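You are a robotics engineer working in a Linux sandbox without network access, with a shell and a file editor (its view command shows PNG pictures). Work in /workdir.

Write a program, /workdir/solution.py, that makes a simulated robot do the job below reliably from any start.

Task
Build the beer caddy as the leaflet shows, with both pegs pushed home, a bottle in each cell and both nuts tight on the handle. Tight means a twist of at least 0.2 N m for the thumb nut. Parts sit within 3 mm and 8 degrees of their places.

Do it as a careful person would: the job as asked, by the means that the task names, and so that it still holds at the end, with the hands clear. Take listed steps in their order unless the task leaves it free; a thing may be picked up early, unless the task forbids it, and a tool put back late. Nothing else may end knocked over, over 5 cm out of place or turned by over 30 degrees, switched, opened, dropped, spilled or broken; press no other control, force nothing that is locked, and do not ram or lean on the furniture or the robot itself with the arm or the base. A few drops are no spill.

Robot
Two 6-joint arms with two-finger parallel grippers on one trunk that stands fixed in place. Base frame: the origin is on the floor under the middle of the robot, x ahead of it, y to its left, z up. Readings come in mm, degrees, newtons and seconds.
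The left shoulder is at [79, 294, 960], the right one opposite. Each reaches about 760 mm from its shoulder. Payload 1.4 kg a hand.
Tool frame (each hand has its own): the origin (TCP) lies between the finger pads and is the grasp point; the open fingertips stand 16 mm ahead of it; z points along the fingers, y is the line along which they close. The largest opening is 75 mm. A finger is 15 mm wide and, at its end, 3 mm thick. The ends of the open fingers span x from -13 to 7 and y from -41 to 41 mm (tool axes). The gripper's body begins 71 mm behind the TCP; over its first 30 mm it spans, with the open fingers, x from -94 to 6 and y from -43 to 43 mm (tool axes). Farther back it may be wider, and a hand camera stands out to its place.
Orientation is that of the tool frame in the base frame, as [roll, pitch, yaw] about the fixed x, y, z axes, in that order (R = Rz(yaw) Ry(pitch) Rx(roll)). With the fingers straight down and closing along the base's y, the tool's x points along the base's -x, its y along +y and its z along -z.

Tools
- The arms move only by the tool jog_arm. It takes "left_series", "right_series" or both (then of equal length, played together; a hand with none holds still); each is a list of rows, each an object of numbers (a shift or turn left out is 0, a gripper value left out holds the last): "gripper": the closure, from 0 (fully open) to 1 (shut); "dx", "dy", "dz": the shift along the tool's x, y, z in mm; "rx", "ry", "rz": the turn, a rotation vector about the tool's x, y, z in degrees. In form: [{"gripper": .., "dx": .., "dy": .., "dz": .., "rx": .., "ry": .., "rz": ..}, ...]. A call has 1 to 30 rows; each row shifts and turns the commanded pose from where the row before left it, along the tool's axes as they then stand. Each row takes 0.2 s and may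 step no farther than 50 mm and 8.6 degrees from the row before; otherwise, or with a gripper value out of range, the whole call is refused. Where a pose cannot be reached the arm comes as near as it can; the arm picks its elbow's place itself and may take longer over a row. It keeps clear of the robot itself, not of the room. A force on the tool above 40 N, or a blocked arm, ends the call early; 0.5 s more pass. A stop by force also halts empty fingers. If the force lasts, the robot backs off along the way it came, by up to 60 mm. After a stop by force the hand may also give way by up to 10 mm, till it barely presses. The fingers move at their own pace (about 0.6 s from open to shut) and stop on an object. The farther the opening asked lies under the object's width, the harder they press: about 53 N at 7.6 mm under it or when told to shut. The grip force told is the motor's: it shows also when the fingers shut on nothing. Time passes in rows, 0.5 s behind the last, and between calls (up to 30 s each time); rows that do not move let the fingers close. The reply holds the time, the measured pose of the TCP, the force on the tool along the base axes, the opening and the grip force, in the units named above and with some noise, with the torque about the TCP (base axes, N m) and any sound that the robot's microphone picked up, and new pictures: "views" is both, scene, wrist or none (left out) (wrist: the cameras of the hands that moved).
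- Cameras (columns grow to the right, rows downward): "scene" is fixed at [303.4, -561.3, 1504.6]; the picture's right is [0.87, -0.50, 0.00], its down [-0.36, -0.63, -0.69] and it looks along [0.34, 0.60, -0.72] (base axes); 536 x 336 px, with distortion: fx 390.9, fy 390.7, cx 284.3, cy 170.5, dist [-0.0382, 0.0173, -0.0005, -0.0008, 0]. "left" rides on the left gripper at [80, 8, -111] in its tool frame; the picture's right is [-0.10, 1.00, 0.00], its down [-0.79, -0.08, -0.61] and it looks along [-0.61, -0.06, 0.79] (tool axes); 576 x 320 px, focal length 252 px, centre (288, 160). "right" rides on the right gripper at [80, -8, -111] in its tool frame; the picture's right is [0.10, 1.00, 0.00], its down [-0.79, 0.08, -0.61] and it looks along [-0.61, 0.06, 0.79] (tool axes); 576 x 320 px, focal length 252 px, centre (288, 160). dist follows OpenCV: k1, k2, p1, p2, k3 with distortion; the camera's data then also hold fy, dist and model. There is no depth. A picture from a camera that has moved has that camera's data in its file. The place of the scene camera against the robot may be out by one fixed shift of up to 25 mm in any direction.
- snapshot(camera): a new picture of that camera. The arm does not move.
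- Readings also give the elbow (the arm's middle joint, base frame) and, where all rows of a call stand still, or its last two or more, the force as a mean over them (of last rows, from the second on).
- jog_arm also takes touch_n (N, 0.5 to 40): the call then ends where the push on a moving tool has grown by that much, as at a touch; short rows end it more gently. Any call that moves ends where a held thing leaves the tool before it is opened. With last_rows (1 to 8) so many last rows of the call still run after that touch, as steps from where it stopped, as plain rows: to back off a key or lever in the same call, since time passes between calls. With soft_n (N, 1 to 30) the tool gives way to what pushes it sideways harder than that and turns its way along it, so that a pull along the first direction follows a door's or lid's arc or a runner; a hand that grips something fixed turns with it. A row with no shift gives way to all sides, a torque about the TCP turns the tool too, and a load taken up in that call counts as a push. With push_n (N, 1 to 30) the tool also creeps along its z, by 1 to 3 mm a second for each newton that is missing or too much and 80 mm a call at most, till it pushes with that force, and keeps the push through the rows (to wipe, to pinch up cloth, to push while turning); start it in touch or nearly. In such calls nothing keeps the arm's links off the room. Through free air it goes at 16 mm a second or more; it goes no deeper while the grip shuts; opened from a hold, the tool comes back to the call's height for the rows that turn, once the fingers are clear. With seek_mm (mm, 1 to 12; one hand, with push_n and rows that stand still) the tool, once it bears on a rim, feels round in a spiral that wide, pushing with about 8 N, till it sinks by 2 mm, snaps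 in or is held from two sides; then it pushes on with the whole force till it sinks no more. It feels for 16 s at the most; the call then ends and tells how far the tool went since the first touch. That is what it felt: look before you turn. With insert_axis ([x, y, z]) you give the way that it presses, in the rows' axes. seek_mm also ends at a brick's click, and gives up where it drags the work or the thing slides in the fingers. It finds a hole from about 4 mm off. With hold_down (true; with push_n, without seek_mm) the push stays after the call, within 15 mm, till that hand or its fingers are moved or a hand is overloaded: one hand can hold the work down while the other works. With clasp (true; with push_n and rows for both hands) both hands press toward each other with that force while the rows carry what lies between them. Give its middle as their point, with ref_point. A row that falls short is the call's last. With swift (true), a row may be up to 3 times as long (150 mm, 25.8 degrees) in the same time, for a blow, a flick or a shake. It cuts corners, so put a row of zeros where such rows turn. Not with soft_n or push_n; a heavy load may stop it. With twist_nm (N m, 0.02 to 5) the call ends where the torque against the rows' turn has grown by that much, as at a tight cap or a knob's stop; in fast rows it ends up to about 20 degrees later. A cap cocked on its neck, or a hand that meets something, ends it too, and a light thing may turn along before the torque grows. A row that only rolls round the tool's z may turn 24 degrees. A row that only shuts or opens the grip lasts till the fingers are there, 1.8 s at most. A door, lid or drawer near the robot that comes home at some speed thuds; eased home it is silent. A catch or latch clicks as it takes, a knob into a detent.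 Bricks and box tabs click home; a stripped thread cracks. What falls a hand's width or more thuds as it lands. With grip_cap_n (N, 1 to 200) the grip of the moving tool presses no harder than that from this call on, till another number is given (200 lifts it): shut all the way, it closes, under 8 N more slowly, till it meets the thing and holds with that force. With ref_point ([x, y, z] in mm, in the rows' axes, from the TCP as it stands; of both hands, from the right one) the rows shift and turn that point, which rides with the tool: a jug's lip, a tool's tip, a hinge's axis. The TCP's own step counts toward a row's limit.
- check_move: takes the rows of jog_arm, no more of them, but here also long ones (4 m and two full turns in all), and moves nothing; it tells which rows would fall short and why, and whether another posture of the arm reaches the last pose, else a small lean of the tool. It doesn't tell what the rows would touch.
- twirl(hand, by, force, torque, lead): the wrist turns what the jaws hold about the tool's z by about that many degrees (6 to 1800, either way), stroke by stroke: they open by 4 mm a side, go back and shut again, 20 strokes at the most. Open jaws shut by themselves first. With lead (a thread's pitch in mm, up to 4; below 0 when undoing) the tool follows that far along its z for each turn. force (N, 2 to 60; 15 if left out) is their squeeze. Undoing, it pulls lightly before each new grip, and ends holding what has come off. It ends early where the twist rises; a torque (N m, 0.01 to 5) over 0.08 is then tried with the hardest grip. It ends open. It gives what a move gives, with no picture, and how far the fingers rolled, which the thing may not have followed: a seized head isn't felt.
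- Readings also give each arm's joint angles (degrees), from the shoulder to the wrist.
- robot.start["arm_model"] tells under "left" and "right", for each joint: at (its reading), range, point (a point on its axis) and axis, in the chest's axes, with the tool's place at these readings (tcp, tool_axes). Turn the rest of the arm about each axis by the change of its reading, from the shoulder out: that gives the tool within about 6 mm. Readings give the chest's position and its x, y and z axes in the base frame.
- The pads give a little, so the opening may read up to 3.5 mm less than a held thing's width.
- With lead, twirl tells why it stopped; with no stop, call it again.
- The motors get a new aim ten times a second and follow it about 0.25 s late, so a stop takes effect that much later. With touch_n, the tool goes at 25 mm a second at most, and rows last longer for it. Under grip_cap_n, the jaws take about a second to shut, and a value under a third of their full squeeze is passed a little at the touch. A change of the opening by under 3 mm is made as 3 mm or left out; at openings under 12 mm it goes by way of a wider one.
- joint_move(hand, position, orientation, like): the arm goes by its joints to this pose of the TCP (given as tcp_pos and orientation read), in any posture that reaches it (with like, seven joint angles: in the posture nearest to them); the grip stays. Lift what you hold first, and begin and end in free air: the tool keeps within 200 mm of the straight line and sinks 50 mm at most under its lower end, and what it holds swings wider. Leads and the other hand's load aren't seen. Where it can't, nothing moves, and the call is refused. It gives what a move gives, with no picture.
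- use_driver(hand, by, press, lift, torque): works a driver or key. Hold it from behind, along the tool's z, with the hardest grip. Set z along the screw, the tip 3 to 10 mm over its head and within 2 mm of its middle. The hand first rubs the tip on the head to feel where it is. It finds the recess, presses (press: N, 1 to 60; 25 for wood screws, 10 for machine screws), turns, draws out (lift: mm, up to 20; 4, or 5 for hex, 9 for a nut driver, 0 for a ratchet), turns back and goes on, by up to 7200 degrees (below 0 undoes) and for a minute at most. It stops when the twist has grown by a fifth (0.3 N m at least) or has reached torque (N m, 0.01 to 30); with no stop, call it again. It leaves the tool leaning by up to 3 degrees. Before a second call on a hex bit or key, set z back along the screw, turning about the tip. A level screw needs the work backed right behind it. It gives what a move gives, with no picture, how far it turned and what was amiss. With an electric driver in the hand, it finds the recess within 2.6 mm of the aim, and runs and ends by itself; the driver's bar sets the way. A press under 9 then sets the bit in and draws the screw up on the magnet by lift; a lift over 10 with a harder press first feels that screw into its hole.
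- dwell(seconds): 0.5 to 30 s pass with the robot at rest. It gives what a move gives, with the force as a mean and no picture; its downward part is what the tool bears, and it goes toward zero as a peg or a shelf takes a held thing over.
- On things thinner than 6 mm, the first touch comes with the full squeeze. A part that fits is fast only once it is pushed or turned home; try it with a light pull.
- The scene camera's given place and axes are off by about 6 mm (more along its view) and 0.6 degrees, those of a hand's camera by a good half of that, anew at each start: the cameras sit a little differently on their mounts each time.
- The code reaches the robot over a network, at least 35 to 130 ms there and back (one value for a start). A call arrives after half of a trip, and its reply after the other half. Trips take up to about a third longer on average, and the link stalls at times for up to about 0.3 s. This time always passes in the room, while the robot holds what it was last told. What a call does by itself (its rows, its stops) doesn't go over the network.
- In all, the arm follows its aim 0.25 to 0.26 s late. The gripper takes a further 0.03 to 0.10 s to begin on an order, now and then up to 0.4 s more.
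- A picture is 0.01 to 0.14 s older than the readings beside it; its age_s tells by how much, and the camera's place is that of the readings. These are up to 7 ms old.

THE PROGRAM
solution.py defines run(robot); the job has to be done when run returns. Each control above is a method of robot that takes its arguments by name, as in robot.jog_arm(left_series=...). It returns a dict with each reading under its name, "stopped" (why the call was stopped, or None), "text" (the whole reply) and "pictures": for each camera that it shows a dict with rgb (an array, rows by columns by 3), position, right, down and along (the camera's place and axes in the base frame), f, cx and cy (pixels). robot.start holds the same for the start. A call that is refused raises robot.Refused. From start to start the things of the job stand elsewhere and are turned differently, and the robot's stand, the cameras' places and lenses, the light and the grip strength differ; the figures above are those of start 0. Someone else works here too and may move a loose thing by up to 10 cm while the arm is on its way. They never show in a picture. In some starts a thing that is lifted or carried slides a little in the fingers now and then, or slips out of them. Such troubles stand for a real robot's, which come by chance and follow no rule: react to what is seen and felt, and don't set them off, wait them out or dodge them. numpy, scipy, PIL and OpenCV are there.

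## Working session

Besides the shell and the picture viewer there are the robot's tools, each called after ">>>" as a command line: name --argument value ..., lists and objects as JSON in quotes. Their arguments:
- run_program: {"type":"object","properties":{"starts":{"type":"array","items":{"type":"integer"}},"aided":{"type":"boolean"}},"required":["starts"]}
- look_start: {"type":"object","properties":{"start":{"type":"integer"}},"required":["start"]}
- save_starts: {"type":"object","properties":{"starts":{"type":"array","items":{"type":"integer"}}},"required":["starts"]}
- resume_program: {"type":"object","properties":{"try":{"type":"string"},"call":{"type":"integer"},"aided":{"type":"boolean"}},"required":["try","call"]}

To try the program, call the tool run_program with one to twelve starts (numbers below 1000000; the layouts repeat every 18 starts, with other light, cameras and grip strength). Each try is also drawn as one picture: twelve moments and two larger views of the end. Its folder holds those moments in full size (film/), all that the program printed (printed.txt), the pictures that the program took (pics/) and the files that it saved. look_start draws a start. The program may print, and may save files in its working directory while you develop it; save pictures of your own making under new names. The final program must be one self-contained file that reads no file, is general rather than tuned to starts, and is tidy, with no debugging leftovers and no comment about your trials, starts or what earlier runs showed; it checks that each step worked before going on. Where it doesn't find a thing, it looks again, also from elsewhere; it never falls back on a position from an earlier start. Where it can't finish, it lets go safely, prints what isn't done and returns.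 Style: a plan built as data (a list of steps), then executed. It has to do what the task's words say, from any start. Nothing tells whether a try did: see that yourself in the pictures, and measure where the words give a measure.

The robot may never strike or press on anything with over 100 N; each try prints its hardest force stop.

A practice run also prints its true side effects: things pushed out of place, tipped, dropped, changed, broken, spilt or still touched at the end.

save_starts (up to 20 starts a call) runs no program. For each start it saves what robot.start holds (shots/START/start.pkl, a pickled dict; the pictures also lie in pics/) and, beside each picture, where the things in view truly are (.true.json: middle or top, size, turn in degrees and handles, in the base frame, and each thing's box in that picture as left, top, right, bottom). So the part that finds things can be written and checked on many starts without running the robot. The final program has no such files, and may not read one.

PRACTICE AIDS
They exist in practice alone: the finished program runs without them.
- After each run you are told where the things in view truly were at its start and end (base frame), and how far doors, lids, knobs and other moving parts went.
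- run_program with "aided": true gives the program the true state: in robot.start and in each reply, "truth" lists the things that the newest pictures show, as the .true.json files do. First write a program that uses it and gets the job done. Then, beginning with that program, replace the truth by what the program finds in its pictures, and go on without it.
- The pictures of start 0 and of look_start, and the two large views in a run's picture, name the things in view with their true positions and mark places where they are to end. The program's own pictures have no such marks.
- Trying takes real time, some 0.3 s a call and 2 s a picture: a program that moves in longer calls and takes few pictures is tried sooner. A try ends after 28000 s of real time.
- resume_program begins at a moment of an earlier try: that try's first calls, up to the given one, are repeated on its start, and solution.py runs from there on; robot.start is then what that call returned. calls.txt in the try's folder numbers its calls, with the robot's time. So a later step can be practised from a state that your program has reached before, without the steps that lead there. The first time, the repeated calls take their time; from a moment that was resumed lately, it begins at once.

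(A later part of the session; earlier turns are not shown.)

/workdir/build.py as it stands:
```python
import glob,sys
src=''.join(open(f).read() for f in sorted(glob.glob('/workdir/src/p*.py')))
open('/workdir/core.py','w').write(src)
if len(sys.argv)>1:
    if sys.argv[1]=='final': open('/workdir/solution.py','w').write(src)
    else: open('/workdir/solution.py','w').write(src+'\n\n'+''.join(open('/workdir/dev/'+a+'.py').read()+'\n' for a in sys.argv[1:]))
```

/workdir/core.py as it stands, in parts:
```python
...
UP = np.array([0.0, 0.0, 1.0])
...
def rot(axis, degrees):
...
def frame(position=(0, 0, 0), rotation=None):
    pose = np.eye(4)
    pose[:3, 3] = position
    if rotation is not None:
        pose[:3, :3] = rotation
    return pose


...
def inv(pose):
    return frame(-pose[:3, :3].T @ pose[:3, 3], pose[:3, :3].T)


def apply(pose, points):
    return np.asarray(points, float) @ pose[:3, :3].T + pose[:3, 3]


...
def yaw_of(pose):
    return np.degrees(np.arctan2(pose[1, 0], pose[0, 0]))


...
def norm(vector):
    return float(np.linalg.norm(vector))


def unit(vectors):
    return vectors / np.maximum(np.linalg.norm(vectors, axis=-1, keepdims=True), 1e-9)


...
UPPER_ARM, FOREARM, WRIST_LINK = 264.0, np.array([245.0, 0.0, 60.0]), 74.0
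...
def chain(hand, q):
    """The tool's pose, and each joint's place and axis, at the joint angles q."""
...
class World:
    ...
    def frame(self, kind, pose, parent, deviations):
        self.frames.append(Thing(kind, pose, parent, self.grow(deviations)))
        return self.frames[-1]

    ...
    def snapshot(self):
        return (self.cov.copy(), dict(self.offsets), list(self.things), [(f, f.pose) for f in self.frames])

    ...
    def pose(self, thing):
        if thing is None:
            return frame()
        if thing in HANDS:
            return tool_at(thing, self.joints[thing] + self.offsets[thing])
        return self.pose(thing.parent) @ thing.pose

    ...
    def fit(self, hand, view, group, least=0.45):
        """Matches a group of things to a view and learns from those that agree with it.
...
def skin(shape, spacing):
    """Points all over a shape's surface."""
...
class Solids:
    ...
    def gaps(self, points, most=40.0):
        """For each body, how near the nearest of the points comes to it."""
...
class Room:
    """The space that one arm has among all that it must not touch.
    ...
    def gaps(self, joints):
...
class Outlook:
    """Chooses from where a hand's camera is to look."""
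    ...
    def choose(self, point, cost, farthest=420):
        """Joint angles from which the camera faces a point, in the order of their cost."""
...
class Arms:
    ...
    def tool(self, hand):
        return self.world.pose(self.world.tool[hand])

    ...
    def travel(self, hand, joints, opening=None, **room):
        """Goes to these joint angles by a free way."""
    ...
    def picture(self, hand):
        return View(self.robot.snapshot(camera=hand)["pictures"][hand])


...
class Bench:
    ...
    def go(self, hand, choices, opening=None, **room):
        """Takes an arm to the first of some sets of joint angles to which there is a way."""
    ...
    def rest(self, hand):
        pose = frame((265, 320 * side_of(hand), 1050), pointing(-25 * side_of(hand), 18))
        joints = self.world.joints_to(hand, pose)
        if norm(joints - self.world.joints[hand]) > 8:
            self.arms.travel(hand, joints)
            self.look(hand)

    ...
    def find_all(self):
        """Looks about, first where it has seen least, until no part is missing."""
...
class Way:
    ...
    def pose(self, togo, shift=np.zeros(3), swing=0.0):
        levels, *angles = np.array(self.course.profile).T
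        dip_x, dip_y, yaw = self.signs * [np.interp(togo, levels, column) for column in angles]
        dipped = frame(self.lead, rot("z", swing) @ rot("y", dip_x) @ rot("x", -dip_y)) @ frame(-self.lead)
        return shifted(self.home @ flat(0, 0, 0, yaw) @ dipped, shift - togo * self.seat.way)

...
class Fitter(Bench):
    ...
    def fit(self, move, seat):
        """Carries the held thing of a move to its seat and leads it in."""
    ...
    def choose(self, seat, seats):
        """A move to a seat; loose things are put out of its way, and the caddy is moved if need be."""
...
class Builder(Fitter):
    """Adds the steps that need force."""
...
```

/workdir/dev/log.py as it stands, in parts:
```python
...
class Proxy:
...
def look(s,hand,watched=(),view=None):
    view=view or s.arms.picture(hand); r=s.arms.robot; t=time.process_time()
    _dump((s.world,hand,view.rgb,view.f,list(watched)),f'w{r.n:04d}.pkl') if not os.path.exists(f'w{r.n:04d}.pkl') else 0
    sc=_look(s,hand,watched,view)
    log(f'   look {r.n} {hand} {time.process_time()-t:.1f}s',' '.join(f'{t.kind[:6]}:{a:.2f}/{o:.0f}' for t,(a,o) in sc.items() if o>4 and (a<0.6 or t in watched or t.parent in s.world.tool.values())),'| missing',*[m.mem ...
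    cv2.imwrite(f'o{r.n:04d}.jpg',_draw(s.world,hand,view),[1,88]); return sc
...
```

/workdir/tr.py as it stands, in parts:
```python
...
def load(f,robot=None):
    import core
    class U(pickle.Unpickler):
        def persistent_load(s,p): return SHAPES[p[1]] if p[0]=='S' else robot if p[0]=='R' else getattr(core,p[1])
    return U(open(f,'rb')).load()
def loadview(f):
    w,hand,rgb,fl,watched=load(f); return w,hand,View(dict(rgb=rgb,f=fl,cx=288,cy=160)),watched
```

```bash
cd /workdir && cat dev/log.py dev/e2.py dev/e3.py dev/cfg.py res.sh lg.sh sh.py mock.py m2.py tr.py; ls runs; ls runs/018_start0 | head -50
```

```text
import pickle,time,sys,os,traceback
np.set_printoptions(precision=2,suppress=True,linewidth=200)
LOGF=open('log.txt','w')
def log(*a): print(*a,file=LOGF,flush=True)
class Proxy:
    def __init__(s,r,n=0): s.r=r; s.n=n; s.start=r.start; s.Refused=r.Refused; s.t=r.start.get('time',0); s.last={}
    def __getattr__(s,k):
        f=getattr(s.r,k)
        def g(**kw):
            out=f(**kw); s.n+=1; s.t=out.get('time',s.t); s.last=out
            if out.get('stopped'): log('   STOP',s.n,out['stopped'])
            for l in out['text'].split('\n'):
                if l.strip() and l.split(':')[0] not in out and k!='snapshot': log('   TEXT',s.n,l[:300])
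            for key in out:
                if not re.match(r'(left|right)_|chest|time|text|stopped|pictures|(left|right) joints allow',key): log('   NOTE',s.n,key,out[key])
            return out
        return g
def _draw(w,hand,view,s=1.5):
    things,bodies=w.bodies(hand)
    E=Edges(view,w.pose(w.camera[hand]),bodies,list(range(len(things))))
    im=cv2.resize(view.rgb[:,:,::-1].copy(),None,fx=s,fy=s,interpolation=cv2.INTER_CUBIC)
    if len(E.pixel):
        E.measure(3); ch=np.arange(len(E.pixel)); wt=E.nearest(ch,ch*0.,0.9)[1]
        for p,x in zip(E.pixel,wt):
            cv2.circle(im,tuple(np.round(((p+0.5)*s-0.5)*8).astype(int)),7,(0,0,255) if x<0.3 else (0,255,0),-1,cv2.LINE_AA,3)
    return np.ascontiguousarray(im[::-1,::-1])
CALLS=[]
def _dump(o,f):
    import pickle
    class P(pickle.Pickler):
        def persistent_id(s,x):
            if isinstance(x,Shape): return ('S',[k for k,v in SHAPES.items() if v is x][0])
            if isinstance(x,Proxy): return ('R',)
            if isinstance(x,type) and globals().get(x.__name__) is x and x.__module__==Thing.__module__: return ('C',x.__name__)
    with open(f,'wb') as h: P(h).dump(o)
def _load(f,robot=None):
    class U(pickle.Unpickler):
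        def persistent_load(s,p): return SHAPES[p[1]] if p[0]=='S' else robot if p[0]=='R' else globals()[p[1]]
    return U(open(f,'rb')).load()
def save(b,name=''):
    r=b.arms.robot; b.arms.reply={k:v for k,v in b.arms.reply.items() if k!='pictures'}
    _dump((b,r.n),f's{r.n:04d}.pkl'); log(f'== state {r.n} t={r.t} {name}')
def _wrap(cls,name,show):
    f=getattr(cls,name)
    def g(s,*a,**k):
        r=(s.arms if hasattr(s,'arms') else s).robot; log(f'[{r.n} {r.t:.0f}s] {name}',show(*a,**k)); return f(s,*a,**k)
    setattr(cls,name,g)
_look=Bench.look
def look(s,hand,watched=(),view=None):
    view=view or s.arms.picture(hand); r=s.arms.robot; t=time.process_time()
    _dump((s.world,hand,view.rgb,view.f,list(watched)),f'w{r.n:04d}.pkl') if not os.path.exists(f'w{r.n:04d}.pkl') else 0
    sc=_look(s,hand,watched,view)
    log(f'   look {r.n} {hand} {time.process_time()-t:.1f}s',' '.join(f'{t.kind[:6]}:{a:.2f}/{o:.0f}' for t,(a,o) in sc.items() if o>4 and (a<0.6 or t in watched or t.parent in s.world.tool.values())),'| missing',*[m.members[-1][0] for m in missing(s.world)])
    cv2.imwrite(f'o{r.n:04d}.jpg',_draw(s.world,hand,view),[1,88]); return sc
Bench.look=look
_send=Arms.send
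def send(s,aims,opening=None,**o):
    before=dict(s.world.joints); out=_send(s,aims,opening,**o)
    CALLS.append(dict(n=s.robot.n,aims=aims,before=before,after=dict(s.world.joints),opening=opening,held={h:getattr(s.world.held(h),'kind',None) for h in HANDS},reply={k:v for k,v in s.reply.items() if k not in('pictures','text')}))
    return out
Arms.send=send
_follow=Arms.follow
def follow(s,hand,way,opening=None,free=True):
    _follow(s,hand,way,opening,free); CALLS[-1].update(way=list(way),free=free,hand=hand)
    d,t=difference(tool_at(hand,way[-1]),tool_at(hand,s.world.joints[hand]))
    if norm(d)>3.5 or norm(t)>1: log(f'      move {s.robot.n} {hand} rows {len(way)} err',d.round(1),t.round(1),'F',s.force(hand),'w',s.world.opening[hand])
Arms.follow=follow
_wrap(Bench,'grasp',lambda m:(m.hand,m.thing.kind,m.take.pose[:3,3].round(),round(m.cost,1)))
_wrap(Bench,'set_down',lambda m:(m.give.pose[:3,3].round(),round(yaw_of(m.give.pose))))
_wrap(Bench,'slide',lambda m:(m.give.pose[-1][:3,3].round(),round(yaw_of(m.give.pose[-1]))))
_wrap(Bench,'rest',lambda h:h)
def finish(b):
    pickle.dump(CALLS,open('calls.pkl','wb')); save(b,'end')
    for t in b.world.things:
        P=b.world.pose(t); log(t.kind,P[:3,3].round(1),round(yaw_of(P),1),round(tilt_of(P),1))
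_wrap(Fitter,'fit',lambda m,s:(m.hand,s.kind))
_wrap(Fitter,'leave',lambda h,t,w:(h,t.kind))
def rel(s,thing,way):
    P=s.on_floor(thing); togo=way.togo(P); Q=way.pose(togo); d=apply(P,way.lead)-apply(Q,way.lead); t=difference(Q,P)[1]
    sd=np.sqrt(np.diag(s.world.doubt(thing,s.floor,apply(s.world.pose(thing),way.lead))))
    return f'togo {togo:.1f} off {d.round(1)} turn {t.round(1)} sd {sd.round(2)}'
_press=Fitter.press
def press(s,hand,thing,way,steps):
    out=_press(s,hand,thing,way,steps)
    log(f'      press {s.arms.robot.n} rows {len(steps)} goal {steps[-1][0]:.1f} f {norm(steps[-1][3]):.1f} ->',rel(s,thing,way).split(' sd')[0],'F',s.arms.force(hand))
    if os.environ.get('PEEK',PEEK): s.look(other(hand),[thing]); log('        seen',rel(s,thing,way))
    return out
PEEK=False
Fitter.press=press
_lead=Fitter.lead_in
def lead_in(s,hand,thing,way):
    log('   lead_in',way.signs,rel(s,thing,way)); return _lead(s,hand,thing,way)
Fitter.lead_in=lead_in
_watch=Fitter.watch
def watch(s,hand,thing,way,*a,**k):
    log('   before watch',rel(s,thing,way)); e=_watch(s,hand,thing,way,*a,**k); log('   after watch',rel(s,thing,way)); return e
Fitter.watch=watch
SEATS=BOARD_SEATS+PEG_SEATS+SLAT_SEATS+[NOTCHED_SEAT,FORKED_SEAT]+BOTTLE_SEATS+[HANDLE_SEAT]+NUT_SEATS
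_leave=Fitter.leave
def leave(s,hand,thing,way):
    _leave(s,hand,thing,way); log('   left at',rel(s,thing,way))
Fitter.leave=leave
def run(robot):
    t=time.time(); b=Fitter(Proxy(robot))
    try:
        b.find_all(); b.move_caddy(SEATS); save(b,'floor')
        for i in range(2):
            b.add(SEATS[i],SEATS[i:]); save(b,'seat %d'%i)
    except Exception as e: log(traceback.format_exc()); print('FAILED',e)
    finish(b); print('real %.0f cpu %.0f sim %.0f'%(time.time()-t,time.process_time(),b.arms.robot.t))
def run(robot):
    t=time.time(); b,n=_load(STATE,None); b.arms.robot=Proxy(robot,n); b.world.read(robot.start); b.arms.reply=robot.start; b.__class__=Builder
    try:
        for i in TODO:
            (b.add(SEATS[i],SEATS[i:]) if isinstance(i,int) else getattr(b,i)()); save(b,"seat %s"%i)
    except Exception as e: log(traceback.format_exc()); print('FAILED',e)
    finish(b); print('real %.0f cpu %.0f sim %.0f'%(time.time()-t,time.process_time(),b.arms.robot.t))
STATE="/workdir/runs/011_start0/s0086.pkl"
TODO=[2,3,'squeeze_pegs']
PEEK=False
#!/bin/bash
# res.sh state.pkl "[todo]" [peek] [driver]
printf 'STATE="/workdir/%s"\nTODO=%s\nPEEK=%s\n' "$1" "$2" "${3:-False}" > dev/cfg.py; python build.py log cfg ${4:-e3}
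#!/bin/bash
# lg.sh run [from-pattern]
sed -n "/${2:-.}/,/== state .* end/p" runs/$1/log.txt | grep -vE "^\s+(\^|~|File|self\.|return|raise|corners|\(b\.add|r=\(s\.arms)|^$|Traceback|During handling" | sed -E 's/np\.float64//g; s/array//g; s/ \| missing$//; s/ +/ /g' | cut -c1-${W:-170}
from tr import *
import sys
d=sys.argv[1]; ns=eval(sys.argv[2]); cols=int(sys.argv[3]) if len(sys.argv)>3 else 3
size={1:(864,480),2:(864,480),3:(576,320),4:(432,240)}[cols]
ims=[]
for n in ns:
    im=cv2.resize(cv2.imread(f'runs/{d}/o{n:04d}.jpg'),size,interpolation=cv2.INTER_AREA); cv2.putText(im,str(n),(4,18),0,0.6,(0,255,255),2); ims.append(im)
sheet(ims,cols,'v/a.png')
from tr import *
import core,sys,time
core.find_missing=lambda *a:None
def make(s,cls=None,verbose=False):
    cls=cls or Bench
    class R: start=pickle.load(open(f'/workdir/shots/{s}/start.pkl','rb'))
    class B(cls):
        rows=0; ev=[]
        def look(self,hand,watched=(),view=None): self.rows+=2; return {}
        def confirm(self,hand,thing): pass
        def grasp(self,move):
            self.width=HANDLING[move.thing.kind].width; self.ev.append(move.hand[0]+':'+move.thing.kind.split()[0]); return super().grasp(move)
    b=B(R); w=b.world; A=b.arms; b.ev=[]; tr=truth(s)
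    w.bench=[T for n,T in tr if n=='slat rack'][0]
    stand=[T for n,T in tr if n=='divider stand'][0]
    for S,P in((SOUGHT[0],w.bench),(SOUGHT[2],stand)):
        r=w.add(S.members[0][0],P,EXACT)
        for k,*p in S.members[1:]: w.add(k,flat(*p),EXACT,r)
    rnd=np.random.default_rng(s)
    for n,T in tr:
        if n in('floor','bottle','handle','peg','nut'): w.add(n,T@flat(0,0,0,180*(n=='peg')*rnd.integers(2)),EXACT)
    while missing(w):
        k=missing(w)[0].members[0][0]; P=w.bench@flat(*rnd.uniform([-60,-580],[330,-150]),0)
        if Solids([(t.shape,w.pose(t)) for t in w.things]).gaps(apply(P,skin(SHAPES[k],11.))).min()>35: w.add(k,P,EXACT)
    def steer(hand,way,pushes=None): return list(way),np.zeros(6)
    def send(aims,opening=None,**o):
        for h,a in aims.items():
            b.rows+=len(A.commands(h,a))+2; A.aim[h]=a[-1]
            if min(map(joint_room,a))<-3: b.ev.append('LIMIT%.0f'%min(map(joint_room,a)))
            w.joints[h]=a[-1]
            if opening is not None:
                w.opening[h]=opening or getattr(b,'width',0)
                for f,way in zip(w.fingers[h],(1,-1)): f.pose=frame((0,way*w.opening[h]/2,0))
    A.steer=steer; A.send=send; A.picture=lambda h:None
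    return b
def top(b,title=''):
    w=b.world; im=np.full((480,400,3),255,np.uint8); P=lambda p:np.c_[(p[:,0]-100)*.5,(500-p[:,1])*.5].astype(np.int32)
    for sh,T,c in [(sh,T,(225,225,255)) for sh,T in b.reserved]+[(t.shape,w.pose(t),(0,0,0)) for t in w.things]:
        cv2.polylines(im,[cv2.convexHull(P(apply(T,sh.corners)))],True,c)
    cv2.putText(im,title,(5,20),0,0.7,(0,0,0),2); cv2.rectangle(im,(0,0),(399,479),(0,0,0),1)
    return im
SEATS=BOARD_SEATS+PEG_SEATS+SLAT_SEATS+[NOTCHED_SEAT,FORKED_SEAT]+BOTTLE_SEATS+[HANDLE_SEAT]+NUT_SEATS
if __name__=='__main__':
    ims=[]
    for s in eval(sys.argv[1]):
        b=make(s); t=time.time()
        try: b.move_caddy(SEATS)
        except (Trouble,Changed) as e: print('FAIL',e)
        F=b.world.pose(b.floor)
        print(s,'%.0fs cpu, %.0fs sim'%(time.time()-t,b.rows*.2),F[:2,3].round(),round(yaw_of(F)),len(rehearse(b.world,b.floor,F,SEATS[:8])),*b.ev,flush=True); ims.append(top(b,str(s)))
    sheet(ims,5,sys.argv[2])
from mock import *
for s in eval(sys.argv[1]):
    b=make(s,Fitter); t=time.time()
    try:
        b.move_caddy(SEATS)
        for i in range(int(sys.argv[2])): b.add(SEATS[i],SEATS[i:])
    except (Trouble,Changed) as e: print('FAIL',e)
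    print(s,'%.0fs cpu, %.0fs sim'%(time.time()-t,b.rows*.2),*b.ev,flush=True)
from core import *
import json,glob,pickle
np.set_printoptions(precision=2,suppress=True,linewidth=200)
NAME={'caddy floor':'floor','locking peg':'peg','side slat':'slat','handle bar':'handle','stubby bottle':'bottle','thumb nut':'nut'}
def truth(s):
    out={}
    for f in glob.glob(f'/workdir/shots/{s%18}/pics/*.true.json'):
        for t in json.load(open(f))['things']: out[(t['name'],tuple(t['centre']))]=t
    res=[]
    for t in out.values():
        n=NAME.get(t['name'],t['name']); c=np.array(t['centre'],float); z=t['foot_top_z'][0]
        res.append((n,flat(c[0],c[1],z if n!='peg' else 749,t['yaw'])))
        if n=='forked divider': res+=[('slat rack',flat(c[0]-52,c[1],740)),('board rack',flat(c[0]+131,c[1]+20,740))]
        if n=='notched divider': res.append(('divider stand',flat(c[0],c[1],740)))
    return res
def draw(w,hand,view,s=1.5,only=None):
    things,bodies=w.bodies(hand)
    E=Edges(view,w.pose(w.camera[hand]),bodies,[i for i,t in enumerate(things) if only is None or t in only])
    im=cv2.resize(view.rgb[:,:,::-1].copy(),None,fx=s,fy=s,interpolation=cv2.INTER_CUBIC)
    if len(E.pixel):
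        E.measure(3); ch=np.arange(len(E.pixel)); wt=E.nearest(ch,ch*0.,0.9)[1]
        for p,x in zip(E.pixel,wt):
            cv2.circle(im,tuple(np.round(((p+0.5)*s-0.5)*8).astype(int)),7,(0,0,255) if x<0.3 else (0,255,0),-1,cv2.LINE_AA,3)
    return np.ascontiguousarray(im[::-1,::-1])
def sheet(ims,cols,out):
    ims=list(ims)
    while len(ims)%cols: ims.append(ims[0]*0)
    cv2.imwrite(out,np.vstack([np.hstack(ims[j:j+cols]) for j in range(0,len(ims),cols)]))
def align(w,tr):
    A=frame()
    for lim in(70,70,40,20,10):
        pr=[]
        for t in w.things:
            P=A@w.pose(t); c=[(norm(T[:3,3]-P[:3,3]),i) for i,(n,T) in enumerate(tr) if n==t.kind]
            if c and min(c)[0]<lim: pr.append((w.pose(t)[:2,3],tr[min(c)[1]][1][:2,3]))
        if len(pr)<2: break
        a,b=np.array(pr).transpose(1,0,2); da,db=a-a.mean(0),b-b.mean(0)
        ang=np.degrees(np.arctan2((da[:,0]*db[:,1]-da[:,1]*db[:,0]).sum(),(da*db).sum()))
        A=flat(*b.mean(0),0,ang)@flat(*-a.mean(0),0)
    return A
def compare(w,tr):
    out=[];left=list(tr); A=align(w,tr); worst=0
    for t in w.things:
        P=A@w.pose(t); c=[(norm(T[:3,3]-P[:3,3]),i) for i,(n,T) in enumerate(left) if n==t.kind]
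        if not c: out.append(f'EXTRA {t.kind} {P[:3,3].round()}'); continue
        d,i=min(c)
        if d>15: out.append(f'FALSE {t.kind} {P[:3,3].round()} d={d:.0f}')
        else: n,T=left.pop(i); worst=max(worst,d)
    return out+['worst %.1f'%worst,'MISSING '+' '.join(n for n,T in left if n not in('slat','end board','forked divider','board rack','notched divider'))]
def plot(series,title='',size=(420,300),line=False):
    """series: list of (x,y[,colour])"""
    W,H=size; im=np.full((H,W,3),255,np.uint8); xs=np.concatenate([s[0] for s in series]); ys=np.concatenate([s[1] for s in series])
    x0,x1,y0,y1=xs.min(),xs.max()+1e-9,ys.min(),ys.max()+1e-9
    P=lambda x,y:(int(40+(x-x0)/(x1-x0)*(W-50)),int(H-20-(y-y0)/(y1-y0)*(H-45)))
    if x0<0<x1: cv2.line(im,P(0,y0),P(0,y1),(200,200,200))
    if y0<0<y1: cv2.line(im,P(x0,0),P(x1,0),(200,200,200))
    for k,s in enumerate(series):
        c=[(200,0,0),(0,0,220),(0,150,0),(0,0,0),(200,0,200),(0,160,200)][k%6]; pts=[P(x,y) for x,y in zip(s[0],s[1])]
        for p in pts: cv2.circle(im,p,2,c,-1)
        if line: cv2.polylines(im,[np.array(pts)],False,c)
    for t,p in((title,(45,14)),('%.3g'%y1,(0,30)),('%.3g'%y0,(0,H-22)),('%.3g'%x0,(35,H-4)),('%.3g'%x1,(W-45,H-4))): cv2.putText(im,t,p,0,0.42,(0,0,0))
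    return im
def load(f,robot=None):
    import core
    class U(pickle.Unpickler):
        def persistent_load(s,p): return SHAPES[p[1]] if p[0]=='S' else robot if p[0]=='R' else getattr(core,p[1])
    return U(open(f,'rb')).load()
def loadview(f):
    w,hand,rgb,fl,watched=load(f); return w,hand,View(dict(rgb=rgb,f=fl,cx=288,cy=160)),watched
002_start1
003_start3
004_start3
005_start5
006_start5
007_start5
008_start1
009_start1
010_start0
010_start2
010_start9
011_start0
011_start2
012_start0
013_start0
014_start0
015_start0
016_start0
017_start0
018_start0
calls.pkl
calls.txt
film
film.png
log.txt
o0088.jpg
o0090.jpg
o0092.jpg
o0096.jpg
o0100.jpg
o0105.jpg
o0107.jpg
o0109.jpg
o0113.jpg
o0115.jpg
o0117.jpg
o0119.jpg
o0121.jpg
o0129.jpg
o0130.jpg
o0132.jpg
o0134.jpg
o0136.jpg
o0141.jpg
o0144.jpg
o0146.jpg
o0148.jpg
o0157.jpg
o0158.jpg
o0160.jpg
o0162.jpg
o0164.jpg
o0166.jpg
o0168.jpg
o0170.jpg
pics
printed.txt
s0130.pkl
s0158.pkl
s0190.pkl
solution.py
w0088.pkl
w0090.pkl
w0092.pkl
w0096.pkl
w0100.pkl
w0105.pkl
w0107.pkl
w0109.pkl
w0113.pkl
```

View /workdir/start0/pics/000_scene.png

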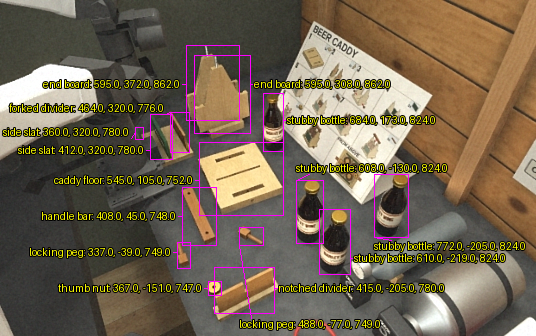

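View /workdir/runs/018_start0/film.png

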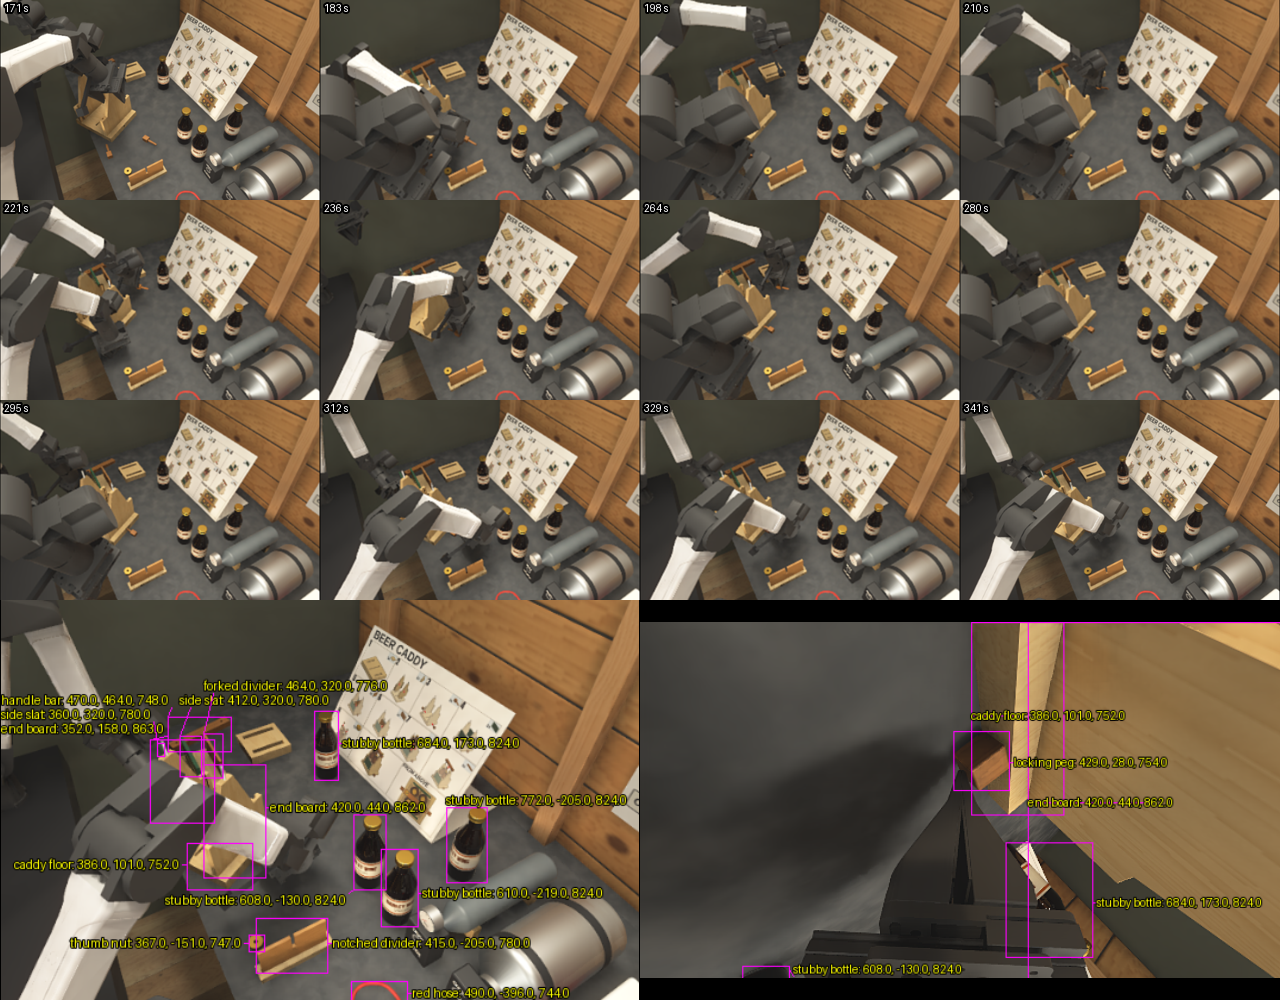

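```bash
cd /workdir && ./lg.sh 018_start0 | head -120; ls runs/018_start0/film; ls v; cat runs/018_start0/printed.txt
```

```text
[86 171s] grasp ('left', 'peg', ([501., -86., 749.]), (3.2))
[86 171s] rest right
 NOTE 88 taken 
 look 88 right 0.1s bottle:0.59/16
 move 89 left rows 27 err [-0.4 -5. 1.6] [-0.6 -0.6 -0.1] F [-0.6 0. 1.3] w 35.5
 NOTE 90 taken 
 look 90 left 0.1s divide:0.50/17 peg:0.72/43
 NOTE 92 taken 
 look 92 left 0.1s peg:0.71/50
 move 95 left rows 6 err [-1.3 1. -7.5] [ 0.7 0.5 -0.2] F [ 0.8 -2.2 -0.2] w 20.8
 NOTE 96 taken 
 look 96 left 0.1s peg:0.74/49
[96 190s] set_down (([610., 200., 749.]), -51)
 NOTE 100 taken 
 look 100 left 0.1s peg:0.68/50
 NOTE 105 taken 
 look 105 left 0.1s peg:0.62/45
[105 213s] grasp ('right', 'peg', ([351., -47., 749.]), (2.2))
 move 106 right rows 15 err [-3.7 -3.3 -0.4] [-0.3 1. 0.1] F [ 0. -1.3 0.9] w 35.0
 NOTE 107 taken 
 look 107 right 0.1s peg:0.74/50
 NOTE 109 taken 
 look 109 right 0.1s peg:0.67/52 peg:0.54/6
 NOTE 113 taken 
 look 113 right 0.2s peg:0.54/55 peg:0.37/4
[113 225s] fit ('right', 'peg')
[113 225s] rest left
 move 114 left rows 28 err [5.6 0.3 0.1] [ 0.1 -1.2 0.2] F [ 1.1 -0.2 0.2] w 35.8
 NOTE 115 taken 
 look 115 left 0.3s board :0.59/33 floor:0.47/33 peg:0.57/9 bottle:0.51/15
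 before watch togo 58.5 off [0. 2. 1.6] turn [-0.1 -0. -0.2] sd [1.94 1.57 2.02 1.08 1.88 0.36]
 NOTE 117 taken 
 look 117 right 0.1s peg:0.70/55
 after watch togo 59.1 off [0. 2.8 1.8] turn [ 2. -0.1 0. ] sd [0.22 0.22 0.32 0.38 0.64 0.23]
 NOTE 119 taken 
 look 119 right 0.1s peg:0.69/53
 NOTE 121 taken 
 look 121 right 0.1s peg:0.70/54
 lead_in [1 1 1] togo 40.6 off [ 0. -0.2 -0.3] turn [0.1 0.2 0.1] sd [0.24 0.24 0.3 0.27 0.41 0.21]
 press 124 rows 4 goal 36.6 f 0.5 -> togo 36.0 off [ 0. -1.1 0.6] turn [-0.1 0.1 0.1] F [0.5 1. 0.1]
 press 125 rows 5 goal 28.0 f 0.5 -> togo 30.1 off [ 0. -0.6 -0.4] turn [ 0. 0.2 -0.2] F [-1. -1.6 -0.9]
 press 126 rows 5 goal 22.0 f 0.5 -> togo 22.3 off [ 0. -0.7 -0.5] turn [ 0. 0.2 -0.2] F [-0.4 -1.6 0.2]
[126 247s] leave ('right', 'peg')
 NOTE 129 taken 
 look 129 left 0.1s board :0.59/33 floor:0.47/33 divide:0.59/7
 NOTE 130 taken 
 look 130 right 0.1s peg:0.69/37 bottle:0.55/12
 left at togo 23.5 off [ 0. 0.4 -1.2] turn [-1.4 -2.4 -0.6] sd [0.22 0.17 0.36 0.52 0.58 0.27]
== state 130 t=250.2 seat 2
[130 250s] grasp ('left', 'peg', ([611., 200., 749.]), (2.4))
[130 250s] rest right
 move 131 right rows 19 err [3.2 0.9 1.7] [-0.3 -0.5 0.2] F [0.3 0.6 1.3] w 35.8
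 NOTE 132 taken 
 look 132 right 0.1s 
 move 133 left rows 17 err [-4.1 -0. -1. ] [ 0. 0.5 -0.3] F [-2.2 0.7 1.2] w 35.8
 NOTE 134 taken 
 look 134 left 0.1s peg:0.77/48
 NOTE 136 taken 
 look 136 left 0.1s forked:0.35/16 peg:0.76/51
 NOTE 141 taken 
 look 141 left 0.1s forked:0.36/15 peg:0.77/49
[141 268s] fit ('left', 'peg')
 before watch togo 56.1 off [ 0. -2. 1.8] turn [ 0. -0.2 0.1] sd [2.09 1.59 2.08 1.09 1.86 0.4 ]
 NOTE 144 taken 
 look 144 left 0.1s slat r:0.52/16 floor:0.58/61 peg:0.46/49
 after watch togo 55.9 off [ 0. -3.5 3.3] turn [ 0.8 0. -0.4] sd [0.39 0.17 0.37 0.49 0.71 0.28]
 NOTE 146 taken 
 look 146 left 0.2s slat r:0.53/17 floor:0.42/57 peg:0.47/48
 NOTE 148 taken 
 look 148 left 0.2s slat r:0.46/18 slat:0.41/22 floor:0.40/53 peg:0.47/47
 NOTE 150 the left forearm leant on something, up to 4 N 
 NOTE 151 the left forearm leant on something, up to 4 N 
 lead_in [1 1 1] togo 40.4 off [ 0. -2.9 1.6] turn [-0.6 0.2 0.4] sd [0.41 0.28 0.39 0.37 0.45 0.26]
 NOTE 152 the left forearm leant on something, up to 5 N 
 press 152 rows 4 goal 36.4 f 0.5 -> togo 34.4 off [ 0. -2.6 2.6] turn [-0.5 0.4 0.2] F [-0.5 3.3 0.6]
 NOTE 153 the left forearm leant on something, up to 6 N 
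 press 153 rows 5 goal 26.4 f 0.5 -> togo 24.8 off [ 0. -3.6 3.4] turn [-0.7 0.3 -0.1] F [-2.2 3.1 0.9]
 NOTE 154 the left forearm leant on something, up to 6 N 
 press 154 rows 3 goal 22.0 f 0.5 -> togo 19.9 off [ 0. -3.5 3.8] turn [-0.4 0.3 0. ] F [-0.1 3. 0.9]
[154 291s] leave ('left', 'peg')
 NOTE 155 the left forearm leant on something, up to 5 N 
 NOTE 157 taken 
 look 157 left 0.4s slat r:0.50/33 forked:0.45/8 end bo:0.11/66 end bo:0.08/53 floor:0.08/65 peg:0.37/39
 NOTE 158 taken 
 look 158 right 0.2s 
 left at togo 22.0 off [ 0. -0. 0.] turn [ 0. 0. -0.] sd [0.92 1.58 0.5 0.7 0.7 0.3 ]
== state 158 t=294.2 seat 3
 move 159 left rows 26 err [-3.2 -1.5 -1.3] [ 0.2 1.1 -0.2] F [ 0. -0.7 0.7] w 0.0
 NOTE 160 taken 
 look 160 left 0.3s floor:0.46/20 peg:0.08/12
 NOTE 162 taken 
 look 162 left 0.2s slat r:0.30/24 floor:0.52/27 peg:0.03/11
 NOTE 164 taken 
 look 164 left 0.2s slat r:0.31/22 floor:0.47/28 peg:0.03/10
 NOTE 166 taken 
 look 166 right 0.1s 
 move 167 right rows 7 err [ 2.8 -0.1 2.7] [ 0. -0.5 -0.3] F [-1. -1.1 1.2] w 0.0
 NOTE 168 taken 
 look 168 right 0.1s 
 NOTE 170 taken 
 look 170 right 0.1s 
 peg left 279.8 1.0 [-2.34 0.24 -0.72] [-0.11 0.33 -0.43] [ 0.8 0.6 -1.2] [0.01, 0.06, -0.05]
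 peg right 279.8 1.0 [ 2.01 -4.2 -3.88] [ 0.11 0.01 -0.06] [ 2. 1.1 -0.3] [0.01, 0.03, 0.01]
 peg left 269.6 1.0 [-2.1 1.36 0.9 ] [-0.22 -0.25 -0.69] [ 0.3 0.8 -0.3] [0.0, 0.02, -0.02]
 peg right 269.6 1.0 [-1.1 -5.04 -2.56] [-0.11 0.89 0. ] [ 1.1 -0.5 -1.3] [0.05, -0.01, -0.01]
 peg left 262.1 1.0 [1.28 0.64 2.26] [-0.56 -1.09 -0.51] [-0.5 0.2 1. ] [-0.01, 0.01, -0.03]
 peg right 262.1 1.0 [ 1.66 -6.07 -1.85] [-0.35 0.38 -0.27] [ 2.2 -1.8 -1.1] [0.0, -0.02, 0.01]
 peg left 253.7 1.0 [-1.74 1.88 1. ] [-0.61 -0.35 -0.6 ] [-0.4 -0.7 0.7] [-0.01, -0.03, 0.01]
 peg right 253.7 1.0 [ 1.71 -3.1 0.04] [-0.1 -0.01 -0.14] [1.9 1.1 0.3] [0.0, -0.01, 0.01]
 peg left 242.3 1.0 [0.84 1.87 2.53] [-0.62 -0.97 -0.7 ] [0.1 0.4 0.3] [-0.01, 0.01, -0.01]
 peg right 242.3 1.0 [ 1.86 -4.57 -0.48] [ 0.1 0.39 -0.2 ] [ 1.6 -0.4 0.4] [-0.04, -0.03, 0.0]
 peg left 228.5 1.0 [-1.85 3.31 1.46] [-0.71 -0.75 -0.74] [ 0.3 -0.4 0.7] [0.0, -0.04, -0.01]
 peg right 228.5 1.0 [-0.02 -2.74 -0.67] [0.21 0.5 0.41] [ 1. -0.2 -0.8] [-0.02, 0.0, -0.01]
 peg left 222.2 1.0 [-1.77 0.5 1.76] [-0.82 -0.17 -0.77] [-0.2 1.4 0.2] [-0.03, 0.01, -0.03]
 peg right 222.2 1.0 [ 1.7 -4.55 -0.51] [ 0.15 0.29 -0.01] [ 1.1 -0.1 -1.3] [0.01, 0.06, 0.02]
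 peg left 217.5 1.0 [ 0.73 -0.45 2.55] [-0.44 -0.82 -0.63] [-0.9 0.6 0.7] [-0.01, 0.06, -0.03]
 peg right 217.5 1.0 [ 3.16 -5.97 -1.14] [-0.21 0.07 -0.4 ] [ 2.9 -2.3 -1.1] [-0.02, 0.0, 0.01]
 peg left 216.2 4.0 [-0.79 -1.2 0.98] [-0.46 -0.45 -0.82] [-1.5 0.7 0.8] [0.0, 0.02, -0.01]
 peg right 216.2 4.0 [ 3.41 -5.65 -1.29] [-0.38 -0.14 -0.55] [ 2.8 -2.1 -1.4] [0.0, 0.02, 0.02]
 peg left 204.2 4.0 [ 2.56 -0.61 4.81] [-0.98 -2.07 -1.03] [-1.7 2.9 -1.5] [-0.01, 0.0, -0.02]
00_171s.png
01_183s.png
02_198s.png
03_210s.png
04_221s.png
05_236s.png
06_264s.png
07_280s.png
08_295s.png
09_312s.png
10_329s.png
11_341s.png
a.png
b.png
c.png
m0.png
m1.png
m2.png
o1.txt
o2.txt
FAILED an arm was stopped: stopped in row 3 (right hand): the arm was blocked; the commanded pose is now the measured one
real 180 cpu 13 sim 341
```

```bash
cd /workdir && cat > f1.py <<'E'
from tr import *
b,n=load('runs/018_start0/s0130.pkl')
w,hand,view,_=loadview('runs/018_start0/w0148.pkl')
C=pickle.load(open('runs/018_start0/calls.pkl','rb'))
for c in C:
    if 145<=c['n']<=155:
        q=c['after']['left']; tool,pl,ax=chain('left',q+w.offsets['left'])
        print(c['n'],q.round(1))
print(w.offsets)
q=[c for c in C if c['n']==150][0]['after']['left']; tool,pl,ax=chain('left',q+w.offsets['left'])
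print(pl.round())
for t in w.things: print(t.kind,w.pose(t)[:3,3].round(),round(yaw_of(w.pose(t))))
# in forearm frame
s=1; qq=q+w.offsets['left']
r3=rot('z',-qq[0])@rot('y',qq[1])@rot('y',qq[2]-90); F=frame(pl[2],r3); r4=r3@rot('y',qq[3]); F4=frame(pl[3],r4)
for t in w.things:
    pts=apply(w.pose(t),skin(t.shape,3.0)); 
    for nm,FF,seg in(('fore',F,(np.zeros(3),FOREARM)),('wrist',F4,(np.zeros(3),np.array([74,0,0.])))):
        L=apply(inv(FF),pts); a,bb=seg; u=np.clip((L-a)@(bb-a)/((bb-a)@(bb-a)),0,1); d=np.linalg.norm(L-(a+u[:,None]*(bb-a)),axis=1)
        if d.min()<110: print(t.kind,nm,d.min().round(),L[d.argmin()].round())
R=Room(w,'left'); print(R.gaps(q).round())
E
OMP_NUM_THREADS=1 python f1.py; python -c "
import cv2,numpy as np
a=[cv2.imread('/workdir/runs/018_start0/film/'+f) for f in ('00_171s.png','07_280s.png','08_295s.png','02_198s.png')]
print(a[0].shape)
a=[cv2.resize(i,None,fx=1.4,fy=1.4,interpolation=cv2.INTER_CUBIC) for i in a]
cv2.imwrite('/workdir/v/a.png',np.vstack([np.hstack(a[:2]),np.hstack(a[2:])]))"
```

```text
145 [ 16.7  14.8 141.6  14.  105.2  40.4]
147 [ 17.4  15.3 140.9  14.  105.4  41.2]
149 [ 17.5  15.3 140.7  14.3 105.6  41.8]
150 [ 17.7  15.3 140.6  14.3 105.5  41.8]
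151 [ 17.8  15.3 140.5  14.3 105.9  41.8]
152 [ 18.6  15.8 139.5  15.  105.8  42.4]
153 [ 19.8  17.  137.4  16.2 106.2  43.3]
154 [ 20.4  17.6 136.2  17.1 106.2  44.1]
155 [ 20.4  17.5 136.3  17.  106.2  44.1]
{'left': array([ 0.56,  0.19, -0.44, -3.71, -0.44,  3.32]), 'right': array([-1.11,  0.27, -0.03, -2.16,  0.59,  0.07])}
[[  60.  300.  960.]
 [  79.  294.  960.]
 [ 146.  272. 1214.]
 [ 294.  223. 1016.]
 [ 311.  217.  944.]
 [ 311.  217.  944.]]
slat rack [431. 313. 740.] -1
slat [379. 313. 744.] -91
slat [431. 313. 744.] -91
forked divider [483. 312. 744.] -91
board rack [614. 329. 741.] -1
end board [434.  50. 744.] 119
end board [369. 165. 744.] -60
floor [401. 108. 740.] 119
bottle [ 786. -218.  740.] 5
bottle [ 622. -140.  740.] 4
bottle [ 624. -230.  740.] 4
handle [491. 456. 740.] 12
peg [453.  14. 753.] 119
peg [342. 218. 755.] -61
nut [ 381. -159.  740.] 4
divider stand [ 428. -213.  740.] 0
notched divider [ 428. -213.  744.] -1
nut [665. -70. 740.] 0
bottle [702. 163. 740.] 1
end board fore 98.0 [312. -31. 125.]
end board wrist 69.0 [ 90. -41.  53.]
[21. 15. 37. 66. 66. 66. 21.  1. 66. 66. 66. 66. 66. 66. 66. 66. 66. 66. 40. 40. 40. 40. 40. 40. 40. 66. 16. 13.]
(400, 640, 3)
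```

View /workdir/v/a.png

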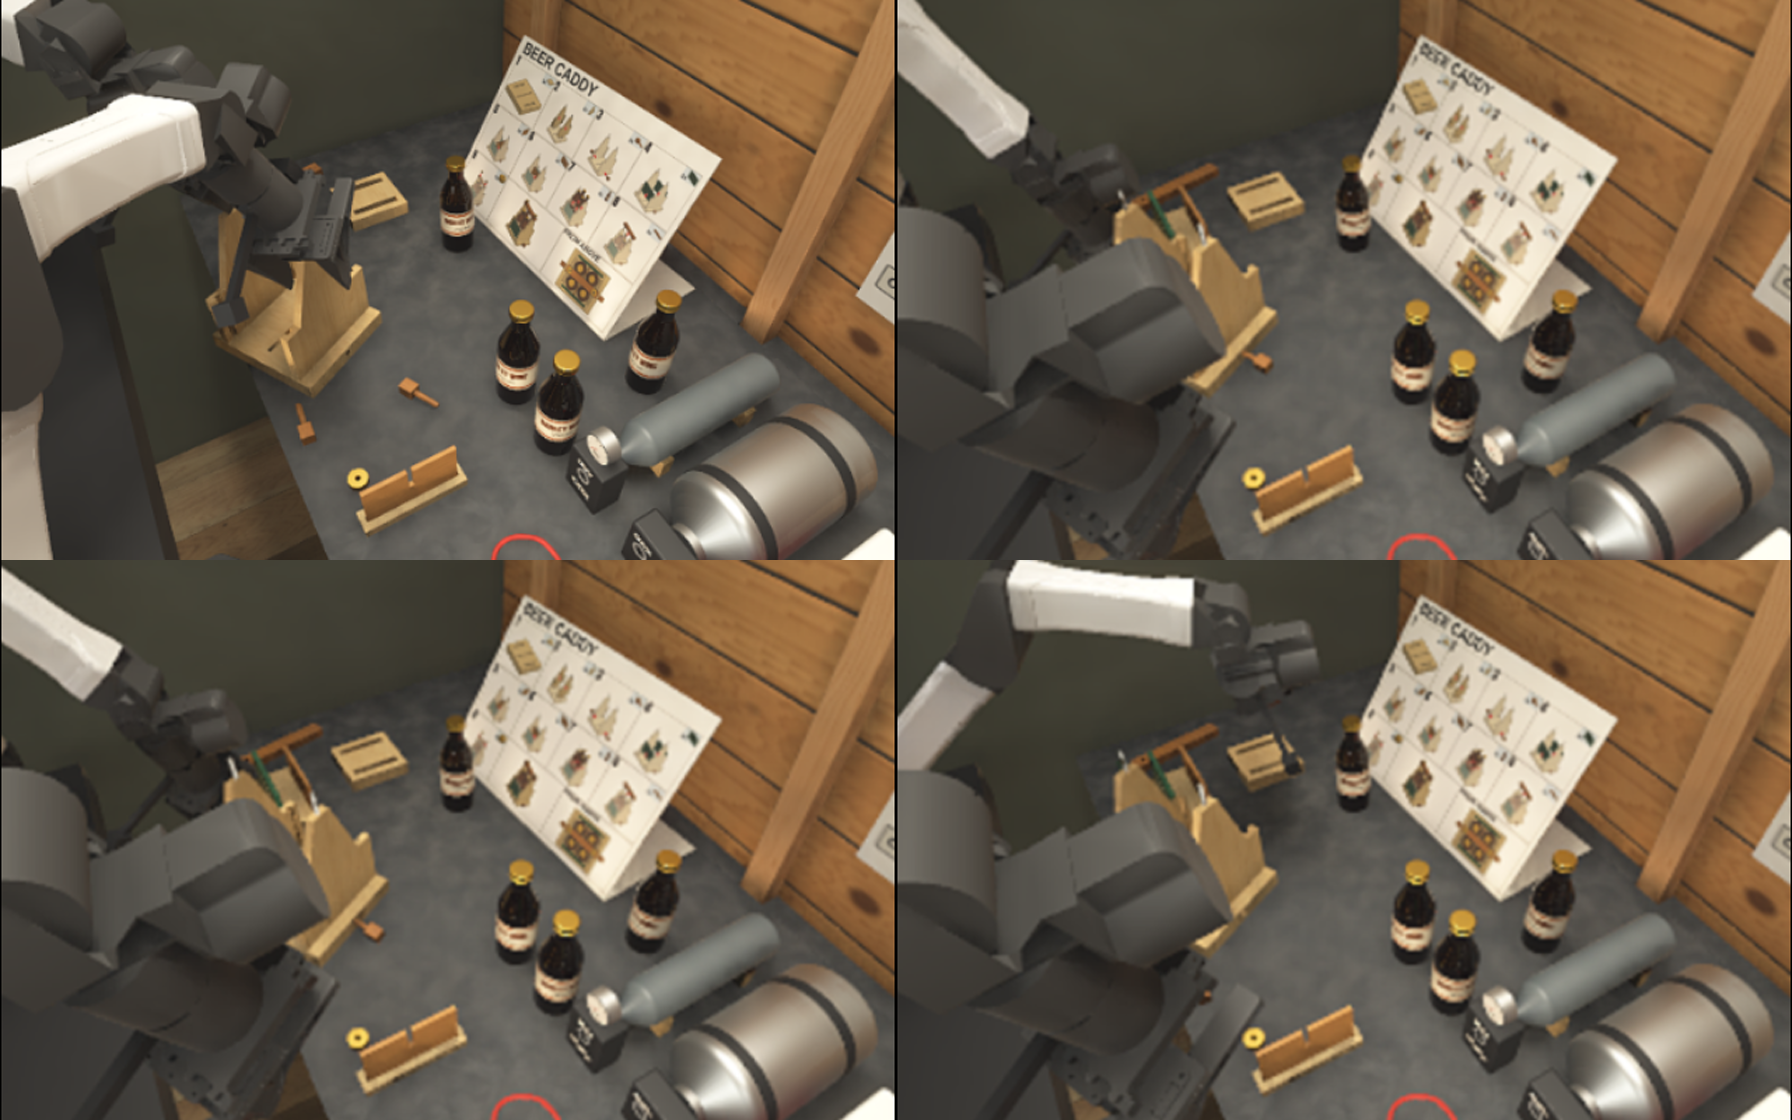

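```bash
cd /workdir && sed -i "s/chest|time|text|stopped|pictures|/chest|time|text|taken|stopped|pictures|/" dev/log.py && cat > dev/e6.py <<'E'
def run(robot):
    b=Builder(Proxy(robot)); b.find_all(); w=b.world; A=b.arms; out=[]
    b.rest('left'); b.rest('right')
    for q in ([45,-10,95,5,90,0],[45,-10,80,70,90,0],[50,-10,100,-40,130,60]):
        q=np.array(q,float); b.rest('left'); A.travel('right',q)
        _,pl,ax=chain('right',q); P=(pl[3]+pl[4])/2
        for d in (-ax[1],ax[1],unit(ax[1]+UP*1.2),unit(ax[1]-UP*0.7),unit(ax[1]+np.cross(ax[1],UP))):
            def cost(c):
                r=P-c[:3,3]; return -3*(unit(r)@-d)+abs(norm(r)-300)/300-2*(unit(r)@c[:3,2])
            V=Outlook(w,'left').choose(P,cost,420)
            if not V: continue
            try: b.go('left',V)
            except NoWay: continue
            v=A.picture('left'); b.look('left',view=v); w.fit('left',v,w.fingers['right'],0.5)
            out.append(dict(rgb=v.rgb,f=v.f,cam=w.pose(w.camera['left']),q=w.joints['right']+w.offsets['right'],tool=A.tool('right'),op=w.opening['right']))
        s=A.robot.snapshot(camera='scene')['pictures']['scene']; out.append(dict(scene=s,q=w.joints['right']+w.offsets['right'],tool=A.tool('right'),op=w.opening['right']))
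    pickle.dump(out,open('arm.pkl','wb'))
E
python build.py log e6
```

```text
(no output)
```

>>> run_program --starts '[0]'

```text
start 0: the program ran to its end; ended at 35 s after 12 calls; force stops 0; side effects: none; picture: runs/019_start0/film.png
truly, at the start (base frame, mm): caddy floor middle [545.0, 105.0, 752.0], turned -95.0 degrees; end board middle [595.0, 372.0, 862.0], turned -90.0 degrees; locking peg middle [488.0, -77.0, 749.0], turned -64.0 degrees; side slat middle [360.0, 320.0, 780.0], turned -90.0 degrees; end board middle [595.0, 308.0, 862.0], turned 90.0 degrees; locking peg middle [337.0, -39.0, 749.0], turned -96.0 degrees; side slat middle [412.0, 320.0, 780.0], turned -90.0 degrees; notched divider middle [415.0, -205.0, 780.0], turned 0.0 degrees; forked divider middle [464.0, 320.0, 776.0], turned -90.0 degrees; handle bar middle [408.0, 45.0, 748.0], turned -93.0 degrees; stubby bottle middle [608.0, -130.0, 824.0], turned -159.0 degrees; stubby bottle middle [684.0, 173.0, 824.0], turned 79.0 degrees; stubby bottle middle [772.0, -205.0, 824.0], turned -4.0 degrees; stubby bottle middle [610.0, -219.0, 824.0], turned -113.0 degrees; thumb nut middle [649.0, -59.0, 747.0], turned 141.0 degrees; thumb nut middle [367.0, -151.0, 747.0], turned -162.0 degrees
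truly, at the end (base frame, mm): caddy floor middle [545.0, 105.0, 752.0], turned -95.0 degrees; end board middle [595.0, 372.0, 862.0], turned -90.0 degrees; locking peg middle [488.0, -77.0, 749.0], turned -64.0 degrees; side slat middle [360.0, 320.0, 780.0], turned -90.0 degrees; end board middle [595.0, 308.0, 862.0], turned 90.0 degrees; locking peg middle [337.0, -39.0, 749.0], turned -96.0 degrees; side slat middle [412.0, 320.0, 780.0], turned -90.0 degrees; notched divider middle [415.0, -205.0, 780.0], turned 0.0 degrees; forked divider middle [464.0, 320.0, 776.0], turned -90.0 degrees; handle bar middle [408.0, 45.0, 748.0], turned -93.0 degrees; stubby bottle middle [608.0, -130.0, 824.0], turned -159.0 degrees; stubby bottle middle [684.0, 173.0, 824.0], turned 79.0 degrees; stubby bottle middle [772.0, -205.0, 824.0], turned -4.0 degrees; stubby bottle middle [610.0, -219.0, 824.0], turned -113.0 degrees; thumb nut middle [649.0, -59.0, 747.0], turned 141.0 degrees; thumb nut middle [367.0, -151.0, 747.0], turned -162.0 degrees
```

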